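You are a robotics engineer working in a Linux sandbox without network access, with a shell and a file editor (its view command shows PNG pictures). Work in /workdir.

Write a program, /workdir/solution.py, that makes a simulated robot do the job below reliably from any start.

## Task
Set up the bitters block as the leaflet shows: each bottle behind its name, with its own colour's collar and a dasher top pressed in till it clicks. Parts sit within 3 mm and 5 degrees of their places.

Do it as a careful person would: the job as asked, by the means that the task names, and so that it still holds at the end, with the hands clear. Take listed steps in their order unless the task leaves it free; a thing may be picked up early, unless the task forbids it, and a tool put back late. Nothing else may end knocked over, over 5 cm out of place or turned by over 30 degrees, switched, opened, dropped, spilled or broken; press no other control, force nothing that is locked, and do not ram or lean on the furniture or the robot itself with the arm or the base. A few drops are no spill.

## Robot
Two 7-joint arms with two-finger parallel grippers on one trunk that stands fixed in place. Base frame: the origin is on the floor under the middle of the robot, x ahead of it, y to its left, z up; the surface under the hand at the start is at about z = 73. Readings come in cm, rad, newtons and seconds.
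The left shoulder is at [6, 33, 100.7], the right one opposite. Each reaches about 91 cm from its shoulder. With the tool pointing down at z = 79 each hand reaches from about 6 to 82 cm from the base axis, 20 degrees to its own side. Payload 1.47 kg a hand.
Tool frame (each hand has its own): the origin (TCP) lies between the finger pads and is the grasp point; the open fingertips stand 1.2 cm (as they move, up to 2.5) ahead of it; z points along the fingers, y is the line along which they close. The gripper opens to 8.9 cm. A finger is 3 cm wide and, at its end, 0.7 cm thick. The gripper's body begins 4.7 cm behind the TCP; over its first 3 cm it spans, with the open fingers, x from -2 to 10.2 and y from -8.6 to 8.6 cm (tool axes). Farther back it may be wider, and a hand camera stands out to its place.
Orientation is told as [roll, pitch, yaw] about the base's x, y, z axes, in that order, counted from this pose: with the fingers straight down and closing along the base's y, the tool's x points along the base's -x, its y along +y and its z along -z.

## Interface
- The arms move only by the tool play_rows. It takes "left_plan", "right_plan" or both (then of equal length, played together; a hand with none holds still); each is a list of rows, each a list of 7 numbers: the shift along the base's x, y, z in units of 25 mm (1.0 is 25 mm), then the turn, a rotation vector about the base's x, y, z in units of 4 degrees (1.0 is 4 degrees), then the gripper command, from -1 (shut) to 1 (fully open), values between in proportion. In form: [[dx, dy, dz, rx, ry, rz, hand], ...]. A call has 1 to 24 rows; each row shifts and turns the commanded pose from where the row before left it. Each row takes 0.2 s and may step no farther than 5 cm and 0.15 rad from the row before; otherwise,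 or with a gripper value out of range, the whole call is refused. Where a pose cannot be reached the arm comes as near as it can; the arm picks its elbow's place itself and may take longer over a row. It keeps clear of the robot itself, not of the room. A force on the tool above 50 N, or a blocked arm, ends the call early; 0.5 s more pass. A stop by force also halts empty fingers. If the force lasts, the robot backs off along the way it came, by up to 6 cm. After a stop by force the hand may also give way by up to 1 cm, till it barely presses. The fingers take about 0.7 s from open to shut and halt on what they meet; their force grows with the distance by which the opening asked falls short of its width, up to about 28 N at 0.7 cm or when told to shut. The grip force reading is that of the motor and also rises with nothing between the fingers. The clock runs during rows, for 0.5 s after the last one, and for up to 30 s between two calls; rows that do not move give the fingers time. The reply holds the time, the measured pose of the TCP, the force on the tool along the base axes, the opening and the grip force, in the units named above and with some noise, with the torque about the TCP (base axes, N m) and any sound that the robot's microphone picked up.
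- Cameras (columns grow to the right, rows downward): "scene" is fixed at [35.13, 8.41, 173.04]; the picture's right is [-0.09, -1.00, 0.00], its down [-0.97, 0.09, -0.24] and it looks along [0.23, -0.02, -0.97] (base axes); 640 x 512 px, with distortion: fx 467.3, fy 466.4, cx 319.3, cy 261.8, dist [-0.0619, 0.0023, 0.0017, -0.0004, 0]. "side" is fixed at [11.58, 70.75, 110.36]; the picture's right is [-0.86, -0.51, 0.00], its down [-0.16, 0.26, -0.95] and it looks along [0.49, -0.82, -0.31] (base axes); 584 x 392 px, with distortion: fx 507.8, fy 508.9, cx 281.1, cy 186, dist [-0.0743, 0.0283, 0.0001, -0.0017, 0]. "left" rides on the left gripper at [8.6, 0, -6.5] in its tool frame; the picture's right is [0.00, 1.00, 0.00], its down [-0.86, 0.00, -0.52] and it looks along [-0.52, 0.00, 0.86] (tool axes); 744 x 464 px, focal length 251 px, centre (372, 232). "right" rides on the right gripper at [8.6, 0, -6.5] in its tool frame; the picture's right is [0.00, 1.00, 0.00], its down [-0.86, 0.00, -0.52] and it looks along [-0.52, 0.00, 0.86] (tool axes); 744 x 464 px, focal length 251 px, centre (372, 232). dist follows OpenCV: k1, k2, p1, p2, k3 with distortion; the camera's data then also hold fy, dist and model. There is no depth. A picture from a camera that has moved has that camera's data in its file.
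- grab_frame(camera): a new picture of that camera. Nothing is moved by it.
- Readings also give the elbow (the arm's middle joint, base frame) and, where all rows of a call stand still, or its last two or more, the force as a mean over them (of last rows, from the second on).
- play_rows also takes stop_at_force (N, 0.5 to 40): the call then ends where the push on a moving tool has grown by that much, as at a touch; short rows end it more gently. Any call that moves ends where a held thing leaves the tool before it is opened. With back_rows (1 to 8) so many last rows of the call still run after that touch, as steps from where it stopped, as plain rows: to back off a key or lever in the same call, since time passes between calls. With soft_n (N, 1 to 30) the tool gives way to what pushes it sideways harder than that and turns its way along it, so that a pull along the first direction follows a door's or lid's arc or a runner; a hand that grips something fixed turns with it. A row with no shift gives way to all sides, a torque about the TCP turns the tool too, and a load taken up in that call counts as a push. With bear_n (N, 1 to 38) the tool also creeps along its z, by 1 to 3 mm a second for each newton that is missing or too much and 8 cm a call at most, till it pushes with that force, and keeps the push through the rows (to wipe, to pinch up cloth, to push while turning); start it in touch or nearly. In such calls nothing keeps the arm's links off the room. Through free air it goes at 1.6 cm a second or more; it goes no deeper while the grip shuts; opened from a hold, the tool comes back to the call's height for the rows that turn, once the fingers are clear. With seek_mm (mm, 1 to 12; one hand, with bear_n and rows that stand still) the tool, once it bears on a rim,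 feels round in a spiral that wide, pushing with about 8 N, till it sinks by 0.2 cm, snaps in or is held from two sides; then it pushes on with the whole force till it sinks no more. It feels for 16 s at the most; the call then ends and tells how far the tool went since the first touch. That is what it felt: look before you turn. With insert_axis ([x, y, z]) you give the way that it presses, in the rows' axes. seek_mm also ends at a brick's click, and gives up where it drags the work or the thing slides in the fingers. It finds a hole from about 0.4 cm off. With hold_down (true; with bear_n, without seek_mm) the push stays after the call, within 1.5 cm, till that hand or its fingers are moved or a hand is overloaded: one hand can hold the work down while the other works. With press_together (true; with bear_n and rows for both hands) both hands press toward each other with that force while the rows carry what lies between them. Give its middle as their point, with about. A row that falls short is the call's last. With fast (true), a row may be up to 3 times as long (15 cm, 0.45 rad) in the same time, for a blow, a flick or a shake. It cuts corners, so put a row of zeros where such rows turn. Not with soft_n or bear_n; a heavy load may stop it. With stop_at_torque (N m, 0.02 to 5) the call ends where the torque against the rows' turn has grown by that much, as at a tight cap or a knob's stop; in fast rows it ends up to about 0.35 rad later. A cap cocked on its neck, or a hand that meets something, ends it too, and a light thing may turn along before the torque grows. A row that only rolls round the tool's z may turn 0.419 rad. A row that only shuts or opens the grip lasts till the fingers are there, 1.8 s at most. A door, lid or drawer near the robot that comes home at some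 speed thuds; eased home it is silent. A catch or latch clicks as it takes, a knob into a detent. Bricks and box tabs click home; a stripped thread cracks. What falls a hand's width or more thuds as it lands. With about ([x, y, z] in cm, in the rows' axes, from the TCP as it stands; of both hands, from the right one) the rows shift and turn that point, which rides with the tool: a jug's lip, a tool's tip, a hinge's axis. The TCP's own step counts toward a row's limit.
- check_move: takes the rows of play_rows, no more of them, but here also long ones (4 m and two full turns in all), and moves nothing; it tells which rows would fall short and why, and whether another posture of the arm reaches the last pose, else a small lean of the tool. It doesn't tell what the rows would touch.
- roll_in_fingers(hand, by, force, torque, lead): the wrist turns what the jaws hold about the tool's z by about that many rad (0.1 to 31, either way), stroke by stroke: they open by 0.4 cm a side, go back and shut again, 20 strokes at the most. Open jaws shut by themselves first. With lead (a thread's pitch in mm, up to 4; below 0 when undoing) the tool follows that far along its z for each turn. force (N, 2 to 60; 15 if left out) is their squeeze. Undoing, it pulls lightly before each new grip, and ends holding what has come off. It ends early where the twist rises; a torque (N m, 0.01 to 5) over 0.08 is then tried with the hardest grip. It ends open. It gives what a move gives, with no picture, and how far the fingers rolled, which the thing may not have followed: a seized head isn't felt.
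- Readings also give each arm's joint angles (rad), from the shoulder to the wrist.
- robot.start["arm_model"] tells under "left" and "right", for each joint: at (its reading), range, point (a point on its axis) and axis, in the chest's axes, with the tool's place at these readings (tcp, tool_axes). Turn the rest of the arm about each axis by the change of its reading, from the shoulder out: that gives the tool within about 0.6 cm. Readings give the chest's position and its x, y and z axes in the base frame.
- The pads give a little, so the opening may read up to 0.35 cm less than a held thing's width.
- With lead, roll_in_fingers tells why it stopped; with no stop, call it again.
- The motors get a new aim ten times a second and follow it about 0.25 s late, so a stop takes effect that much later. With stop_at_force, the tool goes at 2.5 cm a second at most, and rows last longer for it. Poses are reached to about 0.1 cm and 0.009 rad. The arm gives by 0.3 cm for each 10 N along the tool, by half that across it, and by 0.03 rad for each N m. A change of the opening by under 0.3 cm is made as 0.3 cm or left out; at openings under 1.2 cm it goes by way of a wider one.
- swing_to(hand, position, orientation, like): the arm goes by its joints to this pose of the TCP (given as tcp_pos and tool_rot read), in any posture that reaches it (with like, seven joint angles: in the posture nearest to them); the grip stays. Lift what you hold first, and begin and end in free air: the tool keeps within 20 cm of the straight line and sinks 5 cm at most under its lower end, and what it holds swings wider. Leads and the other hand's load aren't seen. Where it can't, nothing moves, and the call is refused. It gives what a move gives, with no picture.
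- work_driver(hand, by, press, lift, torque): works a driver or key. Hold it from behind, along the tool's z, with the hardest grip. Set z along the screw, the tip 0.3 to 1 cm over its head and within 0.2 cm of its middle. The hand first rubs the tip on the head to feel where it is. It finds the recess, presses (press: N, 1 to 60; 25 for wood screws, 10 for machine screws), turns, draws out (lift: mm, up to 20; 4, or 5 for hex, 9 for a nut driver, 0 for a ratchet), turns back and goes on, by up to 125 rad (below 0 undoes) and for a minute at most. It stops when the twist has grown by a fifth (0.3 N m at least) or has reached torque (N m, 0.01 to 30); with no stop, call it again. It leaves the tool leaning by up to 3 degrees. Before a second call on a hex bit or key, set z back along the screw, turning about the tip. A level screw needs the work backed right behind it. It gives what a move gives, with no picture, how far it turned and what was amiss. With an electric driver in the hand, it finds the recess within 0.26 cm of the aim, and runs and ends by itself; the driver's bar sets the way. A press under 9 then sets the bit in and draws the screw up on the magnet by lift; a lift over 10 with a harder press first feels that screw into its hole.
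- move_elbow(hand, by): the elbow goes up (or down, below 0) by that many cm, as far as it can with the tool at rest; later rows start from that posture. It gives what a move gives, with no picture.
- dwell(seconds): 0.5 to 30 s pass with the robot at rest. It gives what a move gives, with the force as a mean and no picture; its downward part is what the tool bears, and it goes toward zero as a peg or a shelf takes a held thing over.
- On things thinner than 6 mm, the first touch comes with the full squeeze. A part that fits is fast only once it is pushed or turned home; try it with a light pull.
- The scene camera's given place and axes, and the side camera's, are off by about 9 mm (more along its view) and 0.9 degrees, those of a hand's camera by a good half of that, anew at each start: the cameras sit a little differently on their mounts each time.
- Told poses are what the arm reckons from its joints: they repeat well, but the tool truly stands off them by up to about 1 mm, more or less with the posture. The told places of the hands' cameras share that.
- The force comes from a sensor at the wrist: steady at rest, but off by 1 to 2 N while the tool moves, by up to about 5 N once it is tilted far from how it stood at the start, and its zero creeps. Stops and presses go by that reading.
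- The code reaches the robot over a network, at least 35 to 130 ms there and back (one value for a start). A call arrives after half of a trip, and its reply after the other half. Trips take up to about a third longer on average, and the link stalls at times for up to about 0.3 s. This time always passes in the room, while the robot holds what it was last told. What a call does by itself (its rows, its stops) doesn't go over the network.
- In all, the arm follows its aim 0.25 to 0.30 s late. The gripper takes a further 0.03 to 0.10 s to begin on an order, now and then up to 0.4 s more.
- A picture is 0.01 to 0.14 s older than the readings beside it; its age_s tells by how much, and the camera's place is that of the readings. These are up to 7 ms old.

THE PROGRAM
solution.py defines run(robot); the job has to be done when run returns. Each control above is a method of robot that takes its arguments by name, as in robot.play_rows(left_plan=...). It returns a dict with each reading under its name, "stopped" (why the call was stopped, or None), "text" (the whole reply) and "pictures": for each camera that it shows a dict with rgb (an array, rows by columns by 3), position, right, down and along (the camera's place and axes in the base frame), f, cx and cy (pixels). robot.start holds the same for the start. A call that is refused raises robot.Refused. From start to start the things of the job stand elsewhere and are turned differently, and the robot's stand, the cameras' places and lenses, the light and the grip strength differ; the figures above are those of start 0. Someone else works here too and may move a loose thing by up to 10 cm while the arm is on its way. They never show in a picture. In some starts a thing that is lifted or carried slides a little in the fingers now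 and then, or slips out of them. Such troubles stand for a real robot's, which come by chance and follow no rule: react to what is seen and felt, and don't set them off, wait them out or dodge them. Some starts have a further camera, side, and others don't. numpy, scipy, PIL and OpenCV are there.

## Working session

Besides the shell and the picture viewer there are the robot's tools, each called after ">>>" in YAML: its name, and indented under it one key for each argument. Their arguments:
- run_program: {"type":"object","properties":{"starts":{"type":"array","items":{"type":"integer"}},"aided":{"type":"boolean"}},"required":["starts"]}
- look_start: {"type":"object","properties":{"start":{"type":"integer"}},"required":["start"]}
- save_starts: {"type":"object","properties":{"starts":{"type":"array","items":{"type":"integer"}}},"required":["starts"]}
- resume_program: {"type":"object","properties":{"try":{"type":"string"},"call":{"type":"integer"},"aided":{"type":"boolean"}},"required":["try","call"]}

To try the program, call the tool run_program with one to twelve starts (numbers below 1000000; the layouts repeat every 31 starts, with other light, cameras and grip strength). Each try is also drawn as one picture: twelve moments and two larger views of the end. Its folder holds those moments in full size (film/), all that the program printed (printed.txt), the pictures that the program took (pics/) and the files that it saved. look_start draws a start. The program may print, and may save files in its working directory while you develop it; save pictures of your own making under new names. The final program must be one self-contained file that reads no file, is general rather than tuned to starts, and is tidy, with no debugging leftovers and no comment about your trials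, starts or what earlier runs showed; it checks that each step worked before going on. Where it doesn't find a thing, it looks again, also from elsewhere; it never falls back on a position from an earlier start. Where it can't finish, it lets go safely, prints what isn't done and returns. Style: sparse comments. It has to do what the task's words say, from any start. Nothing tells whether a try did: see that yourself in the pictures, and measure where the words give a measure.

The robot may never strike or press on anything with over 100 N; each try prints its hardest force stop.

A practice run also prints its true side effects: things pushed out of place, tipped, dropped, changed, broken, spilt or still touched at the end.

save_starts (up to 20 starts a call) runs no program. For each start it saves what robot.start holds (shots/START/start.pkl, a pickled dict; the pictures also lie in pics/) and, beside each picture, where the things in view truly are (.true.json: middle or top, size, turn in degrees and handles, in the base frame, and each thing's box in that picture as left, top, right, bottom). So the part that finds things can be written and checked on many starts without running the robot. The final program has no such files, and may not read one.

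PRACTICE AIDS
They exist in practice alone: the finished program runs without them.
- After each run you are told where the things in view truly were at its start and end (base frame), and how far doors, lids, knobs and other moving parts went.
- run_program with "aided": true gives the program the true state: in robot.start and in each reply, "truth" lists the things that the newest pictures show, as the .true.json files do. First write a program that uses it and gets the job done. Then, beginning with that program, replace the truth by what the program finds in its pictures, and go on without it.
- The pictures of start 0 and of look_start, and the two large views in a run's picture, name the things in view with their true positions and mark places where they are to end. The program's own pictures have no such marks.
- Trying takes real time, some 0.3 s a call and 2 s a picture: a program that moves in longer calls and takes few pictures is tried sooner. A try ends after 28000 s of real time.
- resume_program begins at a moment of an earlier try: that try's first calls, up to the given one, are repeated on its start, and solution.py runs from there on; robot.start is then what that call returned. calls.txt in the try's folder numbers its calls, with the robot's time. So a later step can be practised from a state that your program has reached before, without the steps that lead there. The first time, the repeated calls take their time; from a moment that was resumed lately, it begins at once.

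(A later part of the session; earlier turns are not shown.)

```bash
cd /workdir; ls . runs/004_start0 runs/004_start0/*/; cut -c1-900 runs/004_start0/printed.txt | head -60; head -8 runs/004_start0/calls.txt | cut -c1-300
```

```text
.:
pics
runs
shots
solution.py
start0
tmp

runs/004_start0:
calls.txt
film
film.png
pics
printed.txt
shots.pkl
solution.py

runs/004_start0/film/:
00_0s.png
01_0s.png
02_7s.png
03_7s.png
04_13s.png
05_13s.png
06_19s.png
07_19s.png
08_24s.png
09_24s.png
10_24s.png
11_24s.png

runs/004_start0/pics/:
000_left.json
000_left.png
000_right.json
000_right.png
000_scene.json
000_scene.png
000_side.json
000_side.png
002_left.json
002_left.png
005_left.json
005_left.png
007_left.json
007_left.png
011_left.json
011_left.png
013_left.json
013_left.png
017_left.json
017_left.png
019_left.json
019_left.png
023_left.json
023_left.png
025_right.json
025_right.png
027_right.json
027_right.png
030_right.json
030_right.png
031_side.json
031_side.png
<class 'list'> [{'name': 'bitters block', 'centre': [65.4, -1.2, 75.0], 'size': [31.0, 8.4, 4.0], 'yaw': -81.0, 'tilt': 0, 'foot_top_z': [73.0, 77.0]}, {'name': 'red dasher bottle', 'centre': [59.4, -25.6, 78.7], 'size': [4.5, 4.5, 11.4], 'yaw': -93.0, 'tilt': 0, 'foot_top_z': [73.0, 84.4]}]
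go left [50, 15, 98] (0, 0, 0) -> [50.05, 15.11, 98.01] [0.0, 0.002, 0.005] None 1.5 [] 1.48
clock: 1.5
left_tcp_pos: [50.05, 15.11, 98.01]
left_tool_rot: [0.0, 0.002, 0.005]
left_contact_force: [0.1, 0.1, 0.1]
left_ft_torque: [-0.02, -0.01, 0.01]
left_width: 8.89
left_gripper_force: 0.0
left_joint angles: [1.251, 0.021, -0.873, 1.986, 0.019, 1.143, -2.766]
left_elbow: [11.11, 30.51, 129.9]
right_tcp_pos: [42.5, -18.25, 101.24]
right_tool_rot: [0.0, 0.0, 0.002]
right_contact_force: [-0.1, 0.1, 0.1]
right_ft_torque: [-0.01, -0.01, 0.0]
right_width: 8.89
right_gripper_force: 0.0
right_joint angles: [1.426, -0.476, -0.878, 2.183, -0.375, 1.295, -2.429]
right_elbow: [8.51, -43.91, 128.29]
left joints allow a turn about the tool's z of: [0.175, -5.76]
chest position: [-0.01, 0.0, 100.69]
chest axes: [[1.0, 0.0, 0.0], [0.0, 1.0, 0.0], [0.0, 0.0, 1.0]]
['stopped', 'text', 'clock', 'left_tcp_pos', 'left_tool_rot', 'left_contact_force', 'left_ft_torque', 'left_width', 'left_gripper_force', 'left_joint angles', 'left_elbow', 'right_tcp_pos', 'right_tool_rot', 'right_contact_force', 'right_ft_torque', 'right_width', 'right_gripper_force', 'right_joint angles', 'right_elbow', "left joints allow a turn about the tool's z of", 'chest position', 'chest axes', 'truth', 'pictures']
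shot 0.71 None ['stopped', 'text', 'taken', 'truth', 'pictures']
taken
{'stopped': None, 'text': 'right hand would fall short: row 1, 2, 3 (row 1: the arm is stretched; short by 2.4 cm and 0.0 rad; no clear posture reaches the last pose from here)', 'right hand would fall short': 'row 1, 2, 3 (row 1: the arm is stretched; short by 2.4 cm and 0.0 rad; no clear posture reaches the last pose from here)', 'truth': [{'name': 'bitters block', 'centre': [65.4, -1.2, 75.0], 'size': [31.0, 8.4, 4.0], 'yaw': -81.0, 'tilt': 0, 'foot_top_z': [73.0, 77.0]}, {'name': 'red dasher bottle', 'centre': [59.4, -25.6, 78.7], 'size': [4.5, 4.5, 11.4], 'yaw': -93.0, 'tilt': 0, 'foot_top_z': [73.0, 84.4]}, {'name': 'red collar', 'centre': [42.4, 3.4, 73.6], 'size': [3.2, 3.0, 1.3], 'yaw': -107.0, 'tilt': 0, 'foot_top_z': [73.0, 74.3]}, {'name': 'orange dasher bottle', 'centre': [69.4, 23.9, 78.7], 'size': [4.5, 4.5, 11.4], 'yaw': -91.0, 'tilt': 0, 'foot_top_z': [73.0, 84.4]}, {'na
go left [47.6, 8.2, 80] (0, 0, 0) -> [47.54, 8.09, 80.03] [0.005, 0.002, -0.003] None 3.7 [] 1.88
shot 0.69 None ['stopped', 'text', 'taken', 'truth', 'pictures']
go left [47.6, 8.2, 76] (0, 0, 0) -> [47.64, 8.21, 76.0] [-0.004, -0.004, -0.003] None 4.8 [] 0.97
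shot 0.74 None ['stopped', 'text', 'taken', 'truth', 'pictures']
go left [47.6, 8.2, 90] (0, 0, 0) -> [47.51, 8.16, 90.04] [0.002, -0.001, 0.004] None 6.6 [] 1.46
go left [58, 21.6, 90] (0, 0, 0) -> [58.09, 21.55, 89.97] [-0.003, -0.002, -0.005] None 8.4 [] 2.23
shot 0.72 None ['stopped', 'text', 'taken', 'truth', 'pictures']
go left [58, 21.6, 83.5] (0, 0, 0) -> [57.96, 21.67, 83.43] [-0.004, 0.002, -0.003] None 9.7 [] 1.28
shot 0.58 None ['stopped', 'text', 'taken', 'truth', 'pictures']
go left [58, 21.6, 90] (0, 0, 0) -> [58.02, 21.67, 90.01] [0.005, 0.0, 0.005] None 11.1 [] 1.24
go left [64, 5, 90] (0, 0, 0) -> [64.01, 4.97, 90.07] [0.0, 0.003, -0.003] None 12.9 [] 1.83
shot 0.98 None ['stopped', 'text', 'taken', 'truth', 'pictures']
go left [64, 5, 82] (0, 0, 0) -> [64.02, 4.96, 81.95] [0.0, 0.0, 0.005] None 14.4 [] 1.29
shot 0.74 None ['stopped', 'text', 'taken', 'truth', 'pictures']
go left [64, 5, 92] (0, 0, 0) -> [63.99, 5.03, 91.97] [-0.002, -0.003, -0.003] None 15.9 [] 1.48
go left [45, 25, 98] (0, 0, 0) -> [44.99, 25.05, 98.03] [0.004, -0.002, 0.003] None 18.7 [] 2.58
shot 0.95 None ['stopped', 'text', 'taken', 'truth', 'pictures']
go right [51.3, -15, 85] (0, 0, 0) -> [51.36, -15.06, 84.99] [-0.002, 0.002, 0.0] None 20.8 [] 2.11
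shot 0.67 None ['stopped', 'text', 'taken', 'truth', 'pictures']
go right [51.3, -15, 79] (0, 0, 0) -> [51.23, -15.02, 79.03] [-0.002, 0.0, 0.002] None 22.0 [] 1.18
shot 0.67 None ['stopped', 'text', 'taken', 'truth', 'pictures']
go right [50.3, -1.7, 79] (0, 0, 0) -> [50.38, -1.71, 78.95] [0.0, 0.0, 0.0] None 23.8 [] 2.83
shot 0.92 None ['stopped', 'text', 'taken', 'truth', 'pictures']
shot 0.59 None ['stopped', 'text', 'taken', 'truth', 'pictures']
1 1.5 s play_rows
2 1.6 s grab_frame
3 1.6 s check_move
4 3.7 s play_rows
5 3.8 s grab_frame
6 4.8 s play_rows
7 4.9 s grab_frame
8 6.6 s play_rows
```

```bash
cd /workdir/tmp; cat > mont.py <<'E'
import sys,cv2,numpy as np,glob,os
# mont.py out cols scale [x0,y0,x1,y1] files...
out,cols,sc=sys.argv[1],int(sys.argv[2]),float(sys.argv[3])
crop=None; files=sys.argv[4:]
if ',' in files[0]: crop=list(map(int,files[0].split(','))); files=files[1:]
L=[]
for f in files:
    im=cv2.imread(f)
    if 'left' in f or 'right' in f: im=im[::-1,::-1]
    if crop: im=im[crop[1]:crop[3],crop[0]:crop[2]]
    im=cv2.resize(im,None,fx=sc,fy=sc,interpolation=cv2.INTER_CUBIC)
    cv2.putText(im,os.path.basename(f)[:-4],(5,20),0,.6,(0,255,255),1)
    L.append(im)
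h=max(i.shape[0] for i in L); w=max(i.shape[1] for i in L)
R=-(-len(L)//cols); M=np.zeros((R*h,cols*w,3),np.uint8)
for k,i in enumerate(L): M[k//cols*h:k//cols*h+i.shape[0],k%cols*w:k%cols*w+i.shape[1]]=i
cv2.imwrite(out,M)
E
P=../runs/004_start0/pics; python3 mont.py m0.png 3 1.5 170,20,570,340 $P/005_left.png $P/007_left.png $P/011_left.png $P/013_left.png $P/017_left.png $P/019_left.png $P/023_left.png $P/027_right.png $P/030_right.png
```

```text
(no output)
```

View /workdir/tmp/m0.png

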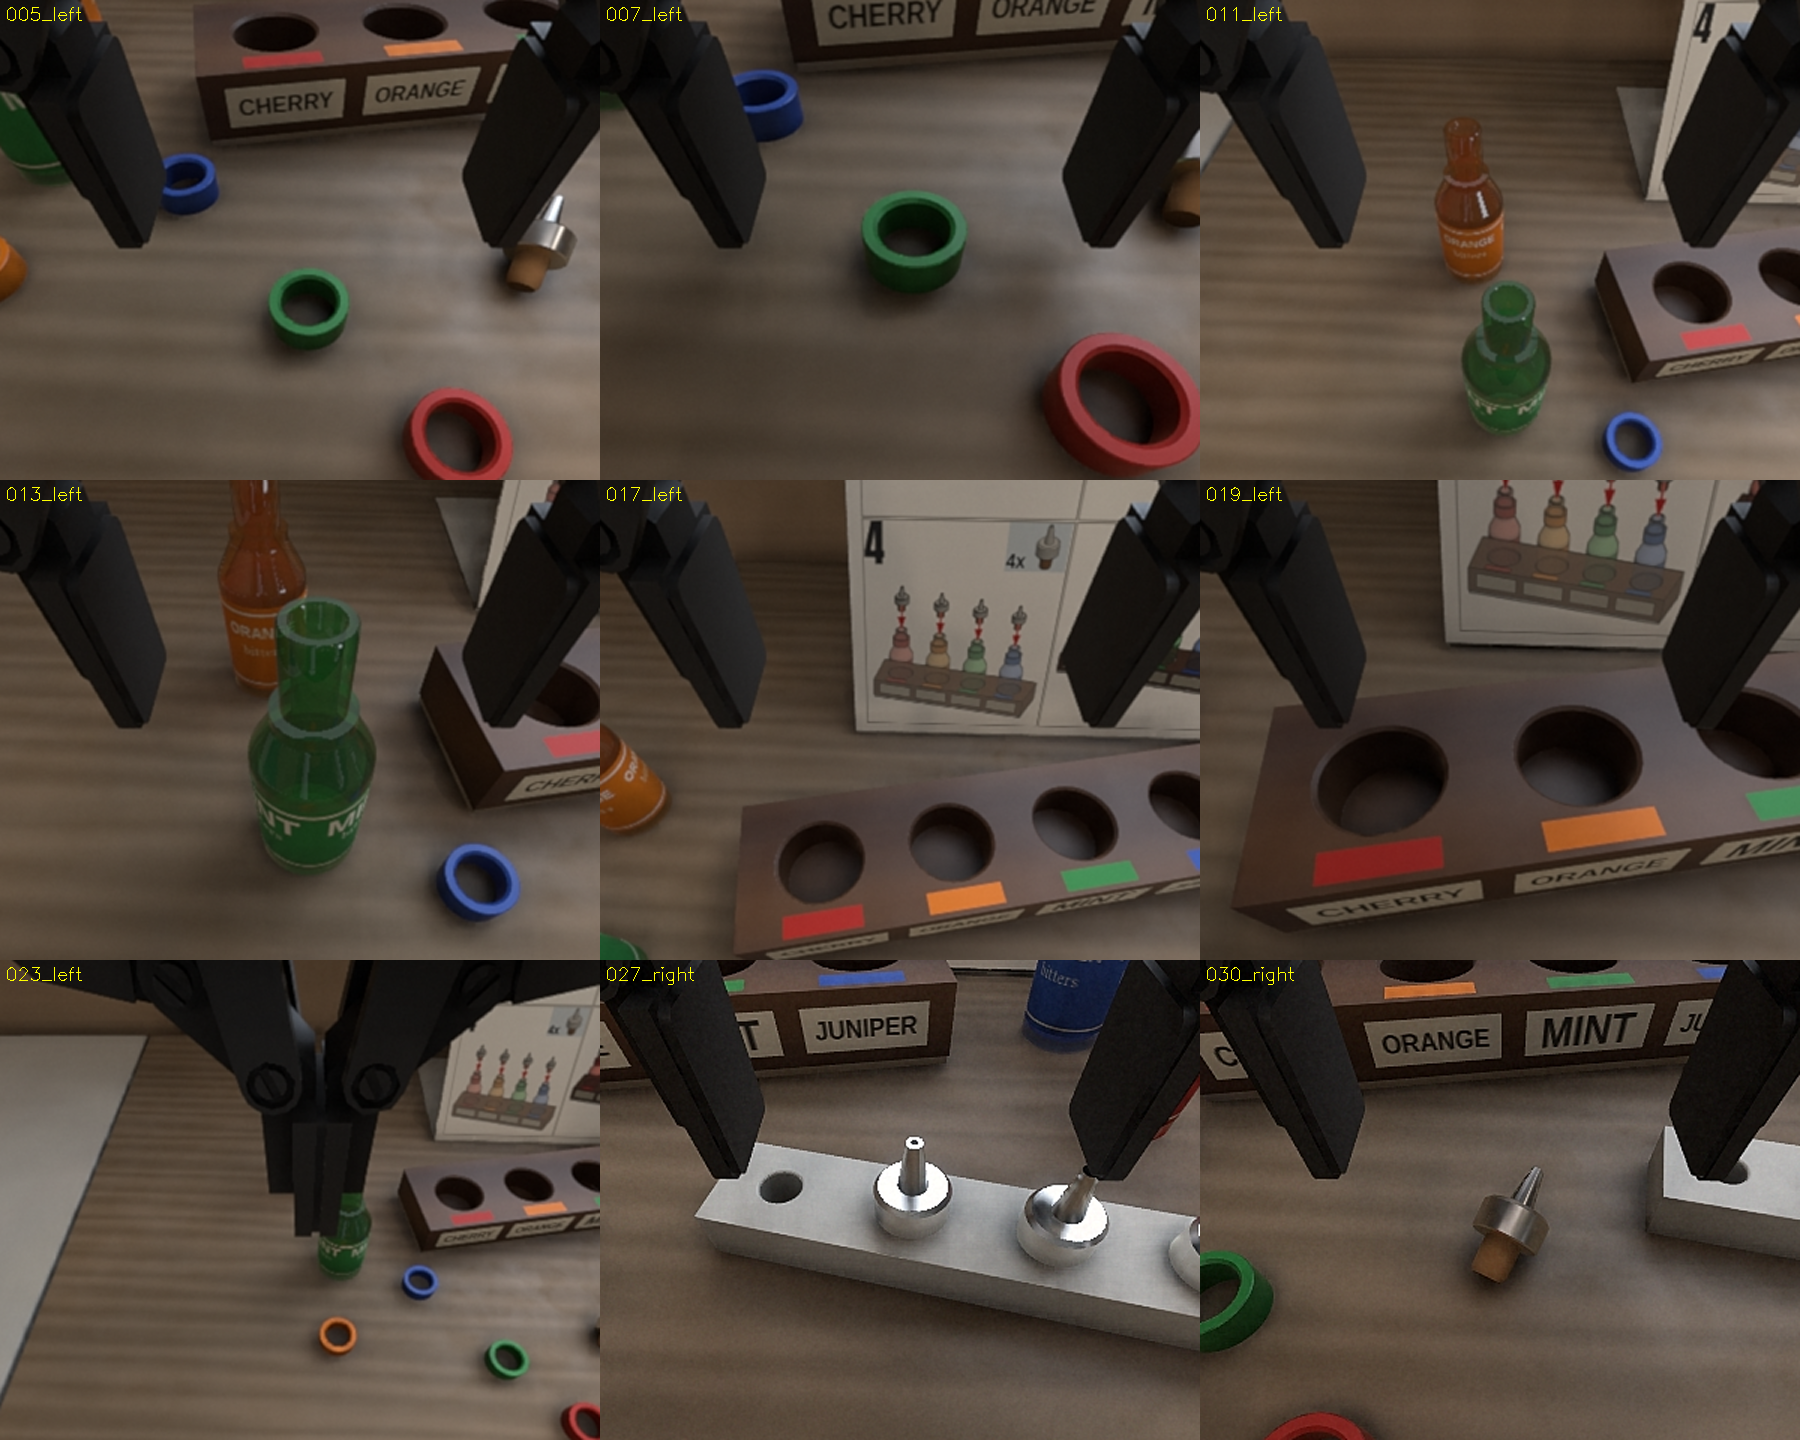

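```bash
cd /workdir; mkdir -p dev; cat > dev/probe.py <<'E'
import numpy as np, pickle, time, os, sys
from scipy.spatial.transform import Rotation as Ro
R0=np.diag([-1.,1,-1])
class P:
    def __init__(s,robot):
        s.robot=robot; s.r=robot.start; s.shots=[]; s.g={'left':1,'right':1}
        s.cmd={h:s.pose(h) for h in s.g}
    def pose(s,h):
        r=s.r; return np.array(r[h+'_tcp_pos']),Ro.from_euler('xyz',r[h+'_tool_rot'])
    def rep(s,h,tag):
        r=s.r
        print(tag,h[0],'->',r[h+'_tcp_pos'],r[h+'_tool_rot'],'F',r[h+'_contact_force'],'w',r[h+'_width'],r[h+'_gripper_force'],r['stopped'],r['clock'],
          {k:v for k,v in r.items() if not k.startswith(('left_','right_','chest','left j','right j')) and k not in('text','stopped','clock','truth','pictures')})
    def go(s,h,p,yaw=0,lean=0,w=None,step=3,n=None,meas=False,**kw):
        if w is not None: s.g[h]=2*w/8.9-1
        p0,R=s.pose(h) if meas else s.cmd[h]
        R1=Ro.from_euler('xyz',[0,-lean,yaw],degrees=True)
        d=np.array(p)-p0; om=(R1*R.inv()).as_rotvec()
        n=n or int(max(1,np.ceil(np.linalg.norm(d)/step),np.ceil(np.linalg.norm(om)/.12)))
        rows=[list(d/n/2.5)+list(np.degrees(om)/n/4)+[s.g[h]]]*n
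        s.r=r=s.robot.play_rows(**{h+'_plan':rows},**kw)
        s.cmd[h]=(np.array(p,float),R1) if not r['stopped'] and not kw.get('bear_n') else s.pose(h)
        s.rep(h,f'go {np.round(p,2).tolist()} {yaw} {lean}')
        return r
    def grip(s,h,w):
        s.g[h]=2*w/8.9-1
        s.r=s.robot.play_rows(**{h+'_plan':[[0]*6+[s.g[h]]]}); s.rep(h,f'grip {w}')
    def shot(s,h,tag=''):
        r=s.robot.grab_frame(camera=h); s.shots.append(dict(cam=h,pic=r['pictures'][h],truth=r.get('truth'),tag=tag,r={k:v for k,v in s.r.items() if k not in('pictures','truth')})); return r
    def true(s,name,cam='scene'):
        T=s.robot.grab_frame(camera=cam)['truth']
        o=[t for t in T if name in t['name']]
        print('   TRUE',[(t['name'],t['centre'],t['tilt'],t['yaw'],t['foot_top_z']) for t in o]); return o
    def save(s): pickle.dump(s.shots,open('shots.pkl','wb'))
E
cat > solution.py <<'E'
import sys; sys.path.insert(0,'/workdir/dev')
from probe import *
def run(robot):
    s=P(robot); L='left'
    try:
        s.go(L,[50,15,98]); 
        for i in range(3): s.go(L,[50,15,98])
        s.r=robot.dwell(seconds=1); s.rep(L,'dwell')
        for i in range(1,5): s.go(L,[50+.03*i,15,98])
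        for i in range(3): s.go(L,[50,15,98],meas=True)
        s.cmd[L]=s.pose(L)
        s.go('right',[40,-35,101])
        for p,y,l in [([55,8,92],0,0),([62,0,92],0,0),([58,10,90],45,0),([60,10,90],90,0),([56,12,90],135,0),([52,12,90],180,0),([55,10,90],90,-25),([55,10,90],20,25),([55,10,90],20,-25),([58,21.6,90],0,0),([58,21.6,86],0,0),([58,21.6,86],60,0),([58,21.6,86],120,0),([58,21.6,86],0,0)]:
            s.go(L,p,y,l); s.shot(L,'cal')
        s.go(L,[58,21.6,84.6],w=5); s.shot(L,'cal')
        s.grip(L,0); s.shot(L,'held'); s.true('green',L)
        s.go(L,[58,21.6,98]); s.shot(L,'held')
        a=np.radians(-81); u=np.array([np.cos(a),np.sin(a)]); v=np.array([-u[1],u[0]])
        c=np.array([65.4,-1.2])+3.6*u+0.5*v
        s.go(L,[*c,98]); s.go(L,[*c,90]); s.shot(L,'held'); s.true('green',L); s.shot('side')
        s.go(L,[*c,84],stop_at_force=5,step=.5); s.shot(L,'held'); s.true('green',L)
        s.grip(L,5); s.true('green',L)
        s.go(L,[*c,92]); s.shot(L,'placed')
    finally: s.save()
E
```

```text
(no output)
```

>>> run_program:
  starts: [0]
  aided: true

```text
start 0: the program ran to its end; ended at 60 s after 60 calls; force stops 0; side effects: none; picture: runs/005_start0/film.png
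truly, at the start (base frame, cm): bitters block middle [65.4, -1.2, 75.0], turned -81.0 degrees; red dasher bottle middle [59.4, -25.6, 78.7], turned -93.0 degrees; red collar middle [42.4, 3.4, 73.6], turned -107.0 degrees; orange dasher bottle middle [69.4, 23.9, 78.7], turned -91.0 degrees; orange collar middle [49.7, 22.3, 73.6], turned -101.0 degrees; green dasher bottle middle [58.0, 21.6, 78.7], turned -29.0 degrees; green collar middle [47.6, 8.2, 73.6], turned 7.0 degrees; blue dasher bottle middle [67.1, -24.1, 78.7], turned -17.0 degrees; blue collar middle [55.2, 14.2, 73.6], turned -122.0 degrees; dasher top middle [50.3, -1.7, 74.4], turned 152.0 degrees; dasher top middle [51.3, -15.0, 75.7], turned -103.0 degrees; dasher top middle [50.2, -19.7, 75.7], turned -103.0 degrees; dasher top middle [49.1, -24.3, 75.7], turned -103.0 degrees; dasher drying rack middle [50.8, -17.3, 74.0], turned -103.0 degrees; tree arm middle [51.7, -38.4, 73.8], turned -88.0 degrees; tree arm middle [60.1, -38.3, 73.8], turned -93.0 degrees
truly, at the end (base frame, cm): bitters block middle [65.4, -1.2, 75.0], turned -81.0 degrees; red dasher bottle middle [59.4, -25.6, 78.7], turned -93.0 degrees; red collar middle [42.4, 3.4, 73.6], turned -107.0 degrees; orange dasher bottle middle [69.4, 23.9, 78.7], turned -91.0 degrees; orange collar middle [49.7, 22.3, 73.6], turned -101.0 degrees; green dasher bottle middle [65.4, -1.3, 82.7], turned -29.0 degrees; green collar middle [47.6, 8.2, 73.6], turned 7.0 degrees; blue dasher bottle middle [67.1, -24.1, 78.7], turned -17.0 degrees; blue collar middle [55.2, 14.2, 73.6], turned -122.0 degrees; dasher top middle [50.3, -1.7, 74.4], turned 152.0 degrees; dasher top middle [51.3, -15.0, 75.7], turned -103.0 degrees; dasher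 top middle [50.2, -19.7, 75.7], turned -103.0 degrees; dasher top middle [49.1, -24.3, 75.7], turned -103.0 degrees; leaflet middle [85.0, -12.6, 86.3], turned -92.0 degrees; dasher drying rack middle [50.8, -17.3, 74.0], turned -103.0 degrees; tree arm middle [51.7, -38.4, 73.8], turned -88.0 degrees
6, 86.0] 0 0 l -> [57.96, 21.72, 86.03] [0.002, 0.007, -0.002] F [0.1, 0.5, 0.0] w 8.89 0.1 None 37.3 {}
go [58.0, 21.6, 86.0] 60 0 l -> [58.0, 21.68, 86.0] [0.0, 0.009, 1.044] F [-0.1, 0.1, -0.1] w 8.89 0.1 None 39.9 {}
go [58.0, 21.6, 86.0] 120 0 l -> [57.99, 21.7, 86.03] [0.004, 0.003, 2.089] F [0.1, 0.3, 0.2] w 8.89 0.0 None 42.4 {}
go [58.0, 21.6, 86.0] 0 0 l -> [57.97, 21.65, 86.03] [0.002, 0.0, -0.009] F [-0.1, 0.0, -0.1] w 8.89 0.1 None 46.7 {}
go [58.0, 21.6, 84.6] 0 0 l -> [57.98, 21.66, 84.61] [0.002, 0.0, -0.007] F [0.1, 0.2, 0.1] w 4.99 0.0 None 48.2 {}
grip 0 l -> [57.99, 21.66, 84.62] [0.002, 0.0, -0.007] F [0.0, -0.1, 0.2] w 2.07 28.6 None 49.6 {}
   TRUE [('green dasher bottle', [58.0, 21.6, 78.7], 0, -29.0, [73.0, 84.4]), ('green collar', [47.6, 8.2, 73.6], 0, 7.0, [73.0, 74.3])]
go [58.0, 21.6, 98.0] 0 0 l -> [57.99, 21.69, 98.03] [0.002, 0.002, -0.007] F [0.0, 0.3, -1.0] w 2.07 27.9 None 51.4 {}
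go [66.46, -4.68, 98.0] 0 0 l -> [65.4, -1.29, 97.94] [-0.004, 0.003, -0.005] F [-0.2, 0.3, -0.9] w 2.07 27.7 None 54.2 {'left hand out of reach, approached as far as the arm can': 'row 9 (row 9: the arm is stretched; short by 0.7 cm and 0.0 rad)'}
go [66.46, -4.68, 90.0] 0 0 l -> [65.36, -1.27, 89.98] [-0.004, 0.003, -0.005] F [0.1, 0.3, -1.3] w 2.07 27.8 None 55.7 {}
   TRUE [('green dasher bottle', [65.4, -1.3, 84.0], 0, -29.0, [78.3, 89.8]), ('green collar', [47.6, 8.2, 73.6], 0, 7.0, [73.0, 74.3])]
go [66.46, -4.68, 84.0] 0 0 l -> [65.43, -1.27, 88.64] [-0.004, 0.0, -0.005] F [0.3, 0.1, -0.2] w 2.07 28.1 stopped in row 5 (left hand): the force on the tool changed by as much as was asked; the commanded pose now lies on the row's line, as far along as the tool got 57.6 {'stopped in row 5 (left hand)': "the force on the tool changed by as much as was asked; the commanded pose now lies on the row's line, as far along as the tool got"}
   TRUE [('green dasher bottle', [65.4, -1.3, 82.7], 0, -29.0, [77.0, 88.4]), ('green collar', [47.6, 8.2, 73.6], 0, 7.0, [73.0, 74.3])]
grip 5 l -> [65.43, -1.27, 88.64] [-0.004, 0.0, -0.005] F [-0.1, 0.0, -0.1] w 4.99 0.1 None 59.0 {}
   TRUE [('green dasher bottle', [65.4, -1.3, 82.7], 0, -29.0, [77.0, 88.4]), ('green collar', [47.6, 8.2, 73.6], 0, 7.0, [73.0, 74.3])]
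go [66.46, -4.68, 92.0] 0 0 l -> [66.17, -3.87, 91.18] [0.003, 0.004, 0.002] F [-0.3, 0.1, -0.3] w 4.99 0.1 None 60.3 {'left hand out of reach, approached as far as the arm can': 'row 2 (row 2: the arm is stretched; short by 1.1 cm and 0.0 rad)'}
```

```bash
cd /workdir; cat $(ls -d runs/* | tail -1)/printed.txt | cut -c1-260
```

```text
go [50, 15, 98] 0 0 l -> [50.01, 14.98, 98.02] [0.002, 0.0, 0.001] F [-0.3, -0.1, -0.1] w 8.89 0.0 None 1.6 {}
go [50, 15, 98] 0 0 l -> [50.0, 14.98, 98.03] [0.0, -0.001, 0.001] F [0.0, -0.1, 0.0] w 8.89 0.0 None 2.5 {}
go [50, 15, 98] 0 0 l -> [50.0, 14.98, 98.04] [0.0, -0.001, 0.001] F [0.1, 0.0, -0.1] w 8.89 0.1 None 3.3 {}
go [50, 15, 98] 0 0 l -> [50.0, 14.98, 98.04] [0.0, -0.001, 0.001] F [-0.1, 0.0, -0.1] w 8.89 0.0 None 4.2 {}
dwell l -> [50.0, 14.98, 98.04] [0.0, -0.001, 0.001] F [0.1, 0.2, 0.0] w 8.89 0.0 None 5.8 {}
go [50.03, 15.0, 98.0] 0 0 l -> [50.0, 14.98, 98.04] [0.0, -0.001, 0.001] F [-0.1, -0.1, 0.0] w 8.89 0.0 None 6.6 {}
go [50.06, 15.0, 98.0] 0 0 l -> [50.0, 14.98, 98.04] [0.0, -0.001, 0.001] F [0.0, 0.1, 0.0] w 8.89 0.0 None 7.5 {}
go [50.09, 15.0, 98.0] 0 0 l -> [50.12, 14.96, 98.05] [0.0, -0.001, 0.001] F [-0.1, 0.0, 0.0] w 8.89 0.2 None 8.3 {}
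go [50.12, 15.0, 98.0] 0 0 l -> [50.12, 14.95, 98.05] [0.0, -0.001, 0.001] F [-0.1, 0.0, 0.0] w 8.89 0.2 None 9.1 {}
go [50, 15, 98] 0 0 l -> [50.01, 15.09, 97.95] [0.0, -0.001, 0.001] F [-0.1, 0.1, 0.0] w 8.89 0.1 None 10.0 {}
go [50, 15, 98] 0 0 l -> [50.01, 14.97, 98.05] [0.0, -0.001, 0.001] F [0.0, 0.1, 0.0] w 8.89 0.0 None 10.8 {}
go [50, 15, 98] 0 0 l -> [50.0, 14.97, 97.94] [0.0, -0.001, 0.001] F [0.1, -0.1, 0.2] w 8.89 0.1 None 11.7 {}
go [40, -35, 101] 0 0 r -> [39.89, -35.05, 100.98] [0.002, -0.002, 0.002] F [-0.4, 0.4, 0.2] w 8.89 0.1 None 13.5 {}
go [55, 8, 92] 0 0 l -> [54.96, 8.04, 92.0] [0.0, 0.005, -0.005] F [-0.1, -0.2, 0.1] w 8.89 0.1 None 15.1 {}
go [62, 0, 92] 0 0 l -> [62.05, 0.06, 92.07] [0.002, 0.005, -0.005] F [0.1, -0.1, 0.1] w 8.89 0.0 None 16.6 {}
go [58, 10, 90] 45 0 l -> [58.0, 10.03, 90.01] [0.0, 0.006, 0.782] F [-0.1, -0.1, -0.2] w 8.89 0.1 None 18.8 {}
go [60, 10, 90] 90 0 l -> [60.06, 10.03, 89.98] [-0.002, 0.004, 1.567] F [0.0, 0.1, 0.2] w 8.89 0.0 None 20.9 {}
go [56, 12, 90] 135 0 l -> [56.06, 12.1, 90.0] [0.0, 0.009, 2.356] F [0.2, 0.1, -0.1] w 8.89 0.0 None 23.0 {}
go [52, 12, 90] 180 0 l -> [52.05, 12.09, 89.99] [0.003, 0.007, 3.138] F [0.2, 0.0, 0.1] w 8.89 0.1 None 25.1 {}
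go [55, 10, 90] 90 -25 l -> [55.0, 10.11, 90.04] [0.002, 0.443, 1.571] F [-0.4, 0.4, 0.7] w 8.89 0.0 None 28.7 {}
go [55, 10, 90] 20 25 l -> [54.99, 10.2, 90.04] [-0.002, -0.431, 0.347] F [0.2, 1.3, -0.1] w 8.89 0.2 None 32.0 {}
go [55, 10, 90] 20 -25 l -> [54.97, 10.1, 90.02] [-0.003, 0.442, 0.34] F [-0.2, -0.3, 0.0] w 8.89 0.1 None 34.5 {}
go [58.0, 21.6, 90.0] 0 0 l -> [57.94, 21.66, 89.99] [0.0, 0.005, -0.005] F [-0.3, 0.0, 0.3] w 8.89 0.0 None 36.2 {}
go [58.0, 21.6, 86.0] 0 0 l -> [57.96, 21.72, 86.03] [0.002, 0.007, -0.002] F [0.1, 0.5, 0.0] w 8.89 0.1 None 37.3 {}
go [58.0, 21.6, 86.0] 60 0 l -> [58.0, 21.68, 86.0] [0.0, 0.009, 1.044] F [-0.1, 0.1, -0.1] w 8.89 0.1 None 39.9 {}
go [58.0, 21.6, 86.0] 120 0 l -> [57.99, 21.7, 86.03] [0.004, 0.003, 2.089] F [0.1, 0.3, 0.2] w 8.89 0.0 None 42.4 {}
go [58.0, 21.6, 86.0] 0 0 l -> [57.97, 21.65, 86.03] [0.002, 0.0, -0.009] F [-0.1, 0.0, -0.1] w 8.89 0.1 None 46.7 {}
go [58.0, 21.6, 84.6] 0 0 l -> [57.98, 21.66, 84.61] [0.002, 0.0, -0.007] F [0.1, 0.2, 0.1] w 4.99 0.0 None 48.2 {}
grip 0 l -> [57.99, 21.66, 84.62] [0.002, 0.0, -0.007] F [0.0, -0.1, 0.2] w 2.07 28.6 None 49.6 {}
   TRUE [('green dasher bottle', [58.0, 21.6, 78.7], 0, -29.0, [73.0, 84.4]), ('green collar', [47.6, 8.2, 73.6], 0, 7.0, [73.0, 74.3])]
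go [58.0, 21.6, 98.0] 0 0 l -> [57.99, 21.69, 98.03] [0.002, 0.002, -0.007] F [0.0, 0.3, -1.0] w 2.07 27.9 None 51.4 {}
go [66.46, -4.68, 98.0] 0 0 l -> [65.4, -1.29, 97.94] [-0.004, 0.003, -0.005] F [-0.2, 0.3, -0.9] w 2.07 27.7 None 54.2 {'left hand out of reach, approached as far as the arm can': 'row 9 (row 9: the arm is stretched; short by 0.7 cm and 0.0 rad)'}
go [66.46, -4.68, 90.0] 0 0 l -> [65.36, -1.27, 89.98] [-0.004, 0.003, -0.005] F [0.1, 0.3, -1.3] w 2.07 27.8 None 55.7 {}
   TRUE [('green dasher bottle', [65.4, -1.3, 84.0], 0, -29.0, [78.3, 89.8]), ('green collar', [47.6, 8.2, 73.6], 0, 7.0, [73.0, 74.3])]
go [66.46, -4.68, 84.0] 0 0 l -> [65.43, -1.27, 88.64] [-0.004, 0.0, -0.005] F [0.3, 0.1, -0.2] w 2.07 28.1 stopped in row 5 (left hand): the force on the tool changed by as much as was asked; the commanded pose now lies on the row's line, as far along as the 
   TRUE [('green dasher bottle', [65.4, -1.3, 82.7], 0, -29.0, [77.0, 88.4]), ('green collar', [47.6, 8.2, 73.6], 0, 7.0, [73.0, 74.3])]
grip 5 l -> [65.43, -1.27, 88.64] [-0.004, 0.0, -0.005] F [-0.1, 0.0, -0.1] w 4.99 0.1 None 59.0 {}
   TRUE [('green dasher bottle', [65.4, -1.3, 82.7], 0, -29.0, [77.0, 88.4]), ('green collar', [47.6, 8.2, 73.6], 0, 7.0, [73.0, 74.3])]
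go [66.46, -4.68, 92.0] 0 0 l -> [66.17, -3.87, 91.18] [0.003, 0.004, 0.002] F [-0.3, 0.1, -0.3] w 4.99 0.1 None 60.3 {'left hand out of reach, approached as far as the arm can': 'row 2 (row 2: the arm is stretched; short by 1.1 cm and 0.0 rad)'}
```

```bash
cd /workdir; python3 - <<'E'
import re
s=open('dev/probe.py').read()
s=s.replace("R1=Ro.from_euler('xyz',[0,-lean,yaw],degrees=True)","R1=Ro.from_euler('xyz',[0,lean,yaw+180],degrees=True)")
s=s.replace("    def grip(","""    def low(s,h,c,yaw=0,lean=0,**kw):
        # c: point held, at tool (px,0,pz)
        pt=kw.pop('pt',(0,0,0))
        R=Ro.from_euler('xyz',[0,lean,yaw+180],degrees=True).as_matrix()@R0
        return s.go(h,np.array(c)-R@np.array(pt),yaw,lean,**kw)
    def grip(""")
s=s.replace("r['stopped'],r['clock']","(r['stopped'] or '')[:30],r['clock']").replace("'right j'))","'right j','stopped'))")
open('dev/probe.py','w').write(s)
E
cat > solution.py <<'E'
import sys; sys.path.insert(0,'/workdir/dev')
from probe import *
def run(robot):
    s=P(robot); L='left'; R='right'
    try:
        for h,y in((L,25),(R,-30)):
            s.go(h,[45,y,102],-90,0); s.go(h,[45,y,102],0,30)
        s.go(R,[40,-45,102],0,30)
        for p,y,l in [([55,10,100],0,30),([55,0,92],-20,30),([58,10,90],45,30),([60,10,90],-90,15),([56,12,90],90,10),([52,12,90],0,0),([55,5,90],-20,55),([58,21.6,90],0,30),([53,21.6,90],0,30),([58,15,90],0,30),([58,21.6,86],0,30),([58,21.6,86],60,10),([58,21.6,86],-60,10),([58,21.6,86],0,60),([52,21.6,85],0,60),([58,21.6,86],0,30)]:
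            s.go(L,p,y,l); s.shot(L,'cal')
        pt=(0,0,1.0)
        s.low(L,[58,21.6,83.3],0,30,pt=pt,w=5); s.shot(L,'cal')
        s.grip(L,0); s.shot(L,'held'); s.true('green',L)
        s.low(L,[58,21.6,97],0,30,pt=pt); s.shot(L,'held')
        a=np.radians(-81); u=np.array([np.cos(a),np.sin(a)]); v=np.array([-u[1],u[0]])
        c=np.array([65.4,-1.2])+3.6*u+0.5*v
        s.low(L,[*c,97],-30,30,pt=pt); s.low(L,[*c,88.5],-30,30,pt=pt); s.shot(L,'held'); s.true('green',L); s.shot('side')
        s.low(L,[*c,83],-30,30,pt=pt,stop_at_force=5,step=.5); s.shot(L,'held'); s.true('green',L)
        s.grip(L,5); t=s.true('green d',L)[0]; c=t['centre'][:2]; zt=t['foot_top_z'][1]
        s.low(L,[*c,88],-30,30,pt=pt); s.shot(L,'placed')
        s.low(L,[c[0]-4,c[1]+2,89],-30,30,pt=pt); s.shot(L,'placed')
        s.low(L,[*c,92],-30,30,pt=pt)
        pt=(-.7,0,1.7)
        s.low(L,[47.6,8.2,92],-30,30,pt=pt); s.low(L,[47.6,8.2,79],-30,30,pt=pt); s.shot(L,'cal2')
        s.low(L,[47.6,8.2,76],-30,30,pt=pt); s.shot(L,'cal2')
        s.low(L,[47.6,8.2,73],-30,30,pt=pt,stop_at_force=3,step=.3); s.shot(L,'cal2')
        p=s.pose(L)[0]; s.go(L,p+[0,0,.6],-30,30); s.grip(L,0); s.shot(L,'heldC'); s.true('green c',L)
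        s.go(L,p+[0,0,18],-30,30); s.shot(L,'heldC'); t=s.true('green c',L)[0]
        off=s.pose(L)[0]-t['centre']; print('off',off)
        s.go(L,np.array([*c,90])+off,-30,30)
        s.go(L,np.array([*c,zt+1.2])+off,-30,30); s.shot(L,'heldC'); s.true('green',L)
        s.go(L,np.array([*c,zt-4])+off,-30,30,stop_at_force=5,step=.4); s.shot(L,'heldC'); s.true('green',L)
        s.grip(L,5); s.true('green',L)
        s.low(L,[*c,88],-30,30,pt=pt); s.shot(L,'placedC')
        s.low(L,[*c,95],-30,30,pt=pt); s.go(L,[45,30,100],0,30)
        s.low(R,[51.3,-15,90],20,30,pt=pt); s.shot(R,'cal')
        for p,y,l in [([55,-5,90],30,30),([55,-10,88],-60,15),([55,-10,88],80,15),([50,-10,86],20,55),([50.3,-1.7,80],30,30),([50.3,-1.7,80],-10,10),([51.3,-15,82],20,0),([51.3,-15,82],20,50),([51.3,-15,81],20,30)]:
            s.go(R,p,y,l); s.shot(R,'cal')
        s.low(R,[51.3,-15,79],20,30,pt=pt,w=4); s.shot(R,'cal')
        s.low(R,[51.3,-15,74],20,30,pt=pt,stop_at_force=3,step=.3); s.shot(R,'cal')
        p=s.pose(R)[0]; s.go(R,p+[0,0,.4],20,30); s.grip(R,0); s.shot(R,'heldT'); s.true('top',R)
        s.go(R,p+[0,0,16],20,30); s.shot(R,'heldT'); t=max(s.true('top',R),key=lambda t:t['centre'][2]); s.shot('side')
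        off=s.pose(R)[0]-t['centre']; print('off',off)
        s.go(R,np.array([*c,92])+off,20,30)
        s.go(R,np.array([*c,zt+2.6])+off,20,30); s.shot(R,'heldT'); s.true('green',R); s.true('top',R)
        s.go(R,np.array([*c,zt-1])+off,20,30,stop_at_force=4,step=.3); s.shot(R,'heldT'); s.true('green',R); s.true('top',R)
        for i in range(10):
            r=s.go(R,s.cmd[R][0]-[0,0,.15],20,30); s.true('top',R)
            if r['right_contact_force'][2]>35: break
        s.grip(R,5); s.true('top',R); s.true('green',R)
        s.low(R,[*c,90],20,30,pt=pt); s.shot(R,'placedT'); s.shot('side')
    finally: s.save()
E
```

```text
(no output)
```

>>> run_program:
  starts: [0]
  aided: true

```text
start 0: the program crashed; ended at 23 s after 14 calls; force stops 0; side effects: none; picture: runs/006_start0/film.png
truly, at the start (base frame, cm): bitters block middle [65.4, -1.2, 75.0], turned -81.0 degrees; red dasher bottle middle [59.4, -25.6, 78.7], turned -93.0 degrees; red collar middle [42.4, 3.4, 73.6], turned -107.0 degrees; orange dasher bottle middle [69.4, 23.9, 78.7], turned -91.0 degrees; orange collar middle [49.7, 22.3, 73.6], turned -101.0 degrees; green dasher bottle middle [58.0, 21.6, 78.7], turned -29.0 degrees; green collar middle [47.6, 8.2, 73.6], turned 7.0 degrees; blue dasher bottle middle [67.1, -24.1, 78.7], turned -17.0 degrees; blue collar middle [55.2, 14.2, 73.6], turned -122.0 degrees; dasher top middle [50.3, -1.7, 74.4], turned 152.0 degrees; dasher top middle [51.3, -15.0, 75.7], turned -103.0 degrees; dasher top middle [50.2, -19.7, 75.7], turned -103.0 degrees; dasher top middle [49.1, -24.3, 75.7], turned -103.0 degrees; dasher drying rack middle [50.8, -17.3, 74.0], turned -103.0 degrees; tree arm middle [51.7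, -38.4, 73.8], turned -88.0 degrees; tree arm middle [60.1, -38.3, 73.8], turned -93.0 degrees
truly, at the end (base frame, cm): bitters block middle [65.4, -1.2, 75.0], turned -81.0 degrees; red dasher bottle middle [59.4, -25.6, 78.7], turned -93.0 degrees; red collar middle [42.4, 3.4, 73.6], turned -107.0 degrees; orange dasher bottle middle [69.4, 23.9, 78.7], turned -91.0 degrees; orange collar middle [49.7, 22.3, 73.6], turned -101.0 degrees; green dasher bottle middle [58.0, 21.6, 78.7], turned -29.0 degrees; green collar middle [47.6, 8.2, 73.6], turned 7.0 degrees; blue dasher bottle middle [67.1, -24.1, 78.7], turned -17.0 degrees; blue collar middle [55.2, 14.2, 73.6], turned -122.0 degrees; dasher top middle [50.3, -1.7, 74.4], turned 152.0 degrees; dasher top middle [51.3, -15.0, 75.7], turned -103.0 degrees; dasher top middle [50.2, -19.7, 75.7], turned -103.0 degrees; dasher top middle [49.1, -24.3, 75.7], turned -103.0 degrees; dasher drying rack middle [50.8, -17.3, 74.0], turned -103.0 degrees; tree arm middle [51.7, -38.4, 73.8], turned -88.0 degrees; tree arm middle [60.1, -38.3, 73.8], turned -93.0 degrees
go [45, 25, 102] -90 0 l -> [44.97, 24.98, 101.94] [0.002, 0.004, 1.569] F [-0.1, 0.1, -0.1] w 8.89 0.0  3.5 {}
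go [45, 25, 102] 0 30 l -> [44.93, 25.03, 101.93] [0.0, 0.524, -3.138] F [-0.3, 0.9, 0.3] w 8.89 0.1  6.9 {}
go [45, -30, 102] -90 0 r -> [44.51, -27.58, 101.77] [0.0, -0.007, 1.25] F [0.2, 0.3, -0.1] w 8.89 0.0  10.0 {'right hand out of reach, approached as far as the arm can': 'row 12 (row 12: joint 7 at its end (1 is at the shoulder); short by 0.8 cm and 0.105 rad)'}
go [45, -30, 102] 0 30 r -> [44.51, -27.6, 101.77] [-0.002, -0.004, 1.248] F [0.3, -0.1, 0.0] w 8.89 0.0  10.8 {'right hand out of reach, approached as far as the arm can': 'row 1 (row 1: joint 7 at its end (1 is at the shoulder); short by 0.0 cm and 0.122 rad)'}
go [40, -45, 102] 0 30 r -> [44.33, -28.17, 101.76] [-0.002, -0.005, 1.246] F [0.5, 0.0, -0.3] w 8.89 0.0  11.6 {'right hand out of reach, approached as far as the arm can': "row 1 (row 1: the arm would meet the robot's body; short by 2.1 cm and 0.0 rad)"}
go [55, 10, 100] 0 30 l -> [55.04, 9.96, 99.92] [-0.003, 0.522, -3.141] F [-0.6, 1.2, 0.5] w 8.89 0.0  13.7 {}
go [55, 0, 92] -20 30 l -> [54.96, -0.07, 91.97] [-0.002, 0.524, 2.793] F [-0.4, 0.8, 0.8] w 8.89 0.1  15.6 {}
go [58, 10, 90] 45 30 l -> [57.93, 9.94, 89.95] [0.002, 0.525, -2.356] F [-0.1, 0.6, -0.3] w 8.89 0.0  18.4 {}
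go [60, 10, 90] -90 15 l -> [60.0, 10.0, 89.92] [-0.002, 0.262, 1.573] F [-0.1, 0.0, 0.6] w 8.89 0.1  23.1 {}
Traceback (most recent call last):
  File "solution.py", line 10, in run
    s.go(L,p,y,l); s.shot(L,'cal')
    ~~~~^^^^^^^^^
  File "/workdir/dev/probe.py", line 21, in go
    s.r=r=s.robot.play_rows(**{h+'_plan':rows},**kw)
          ~~~~~~~~~~~~~~~~~^^^^^^^^^^^^^^^^^^^^^^^^^
Refused: the rows must be a list of 1 to 24 entries
```

```bash
cd /workdir; cat $(ls -d runs/* | tail -1)/printed.txt | tail -n +22 | sed 's/dasher //g; s/, /,/g' | cut -c1-250
```

```text
           ~~~~~~~~~~~~^^
Refused: the rows must be a list of 1 to 24 entries
```

```bash
cd /workdir; python3 - <<'E'
s=open('dev/probe.py').read()
a=s.index("    def go("); b=s.index("    def low(")
s=s[:a]+'''    def go(s,h,p,yaw=0,lean=0,w=None,step=3,n=None,**kw):
        if w is not None: s.g[h]=2*w/8.9-1
        p0,R=s.cmd[h]; y0,l0=s.yl[h]
        d=np.array(p)-p0
        n=n or int(max(1,np.ceil(np.linalg.norm(d)/step),np.ceil(np.hypot(yaw-y0,lean-l0)/7.5)))
        rows=[]
        for i in range(1,n+1):
            R1=Ro.from_euler('xyz',[0,l0+(lean-l0)*i/n,y0+(yaw-y0)*i/n+180],degrees=True)
            rows.append(list(d/n/2.5)+list(np.degrees((R1*R.inv()).as_rotvec())/4)+[s.g[h]]); R=R1
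        for i in range(0,n,24):
            s.r=r=s.robot.play_rows(**{h+'_plan':rows[i:i+24]},**kw)
            if r['stopped']: break
        s.cmd[h]=(np.array(p,float),R1) if not r['stopped'] and not kw.get('bear_n') else (s.pose(h)[0],R1)
        s.yl[h]=(yaw,lean)
        s.rep(h,f'go {np.round(p,2).tolist()} {yaw} {lean}')
        if any('out of reach' in k for k in r): raise SystemExit
        return r
'''+s[b:]
s=s.replace("        s.cmd={h","        s.yl={'left':(-180,0),'right':(180,0)}\n        s.cmd={h")
open('dev/probe.py','w').write(s)
s=open('solution.py').read()
s=s.replace("s.go(h,[45,y,102],-90,0); s.go","s.go")
open('solution.py','w').write(s)
E
```

```text
(no output)
```

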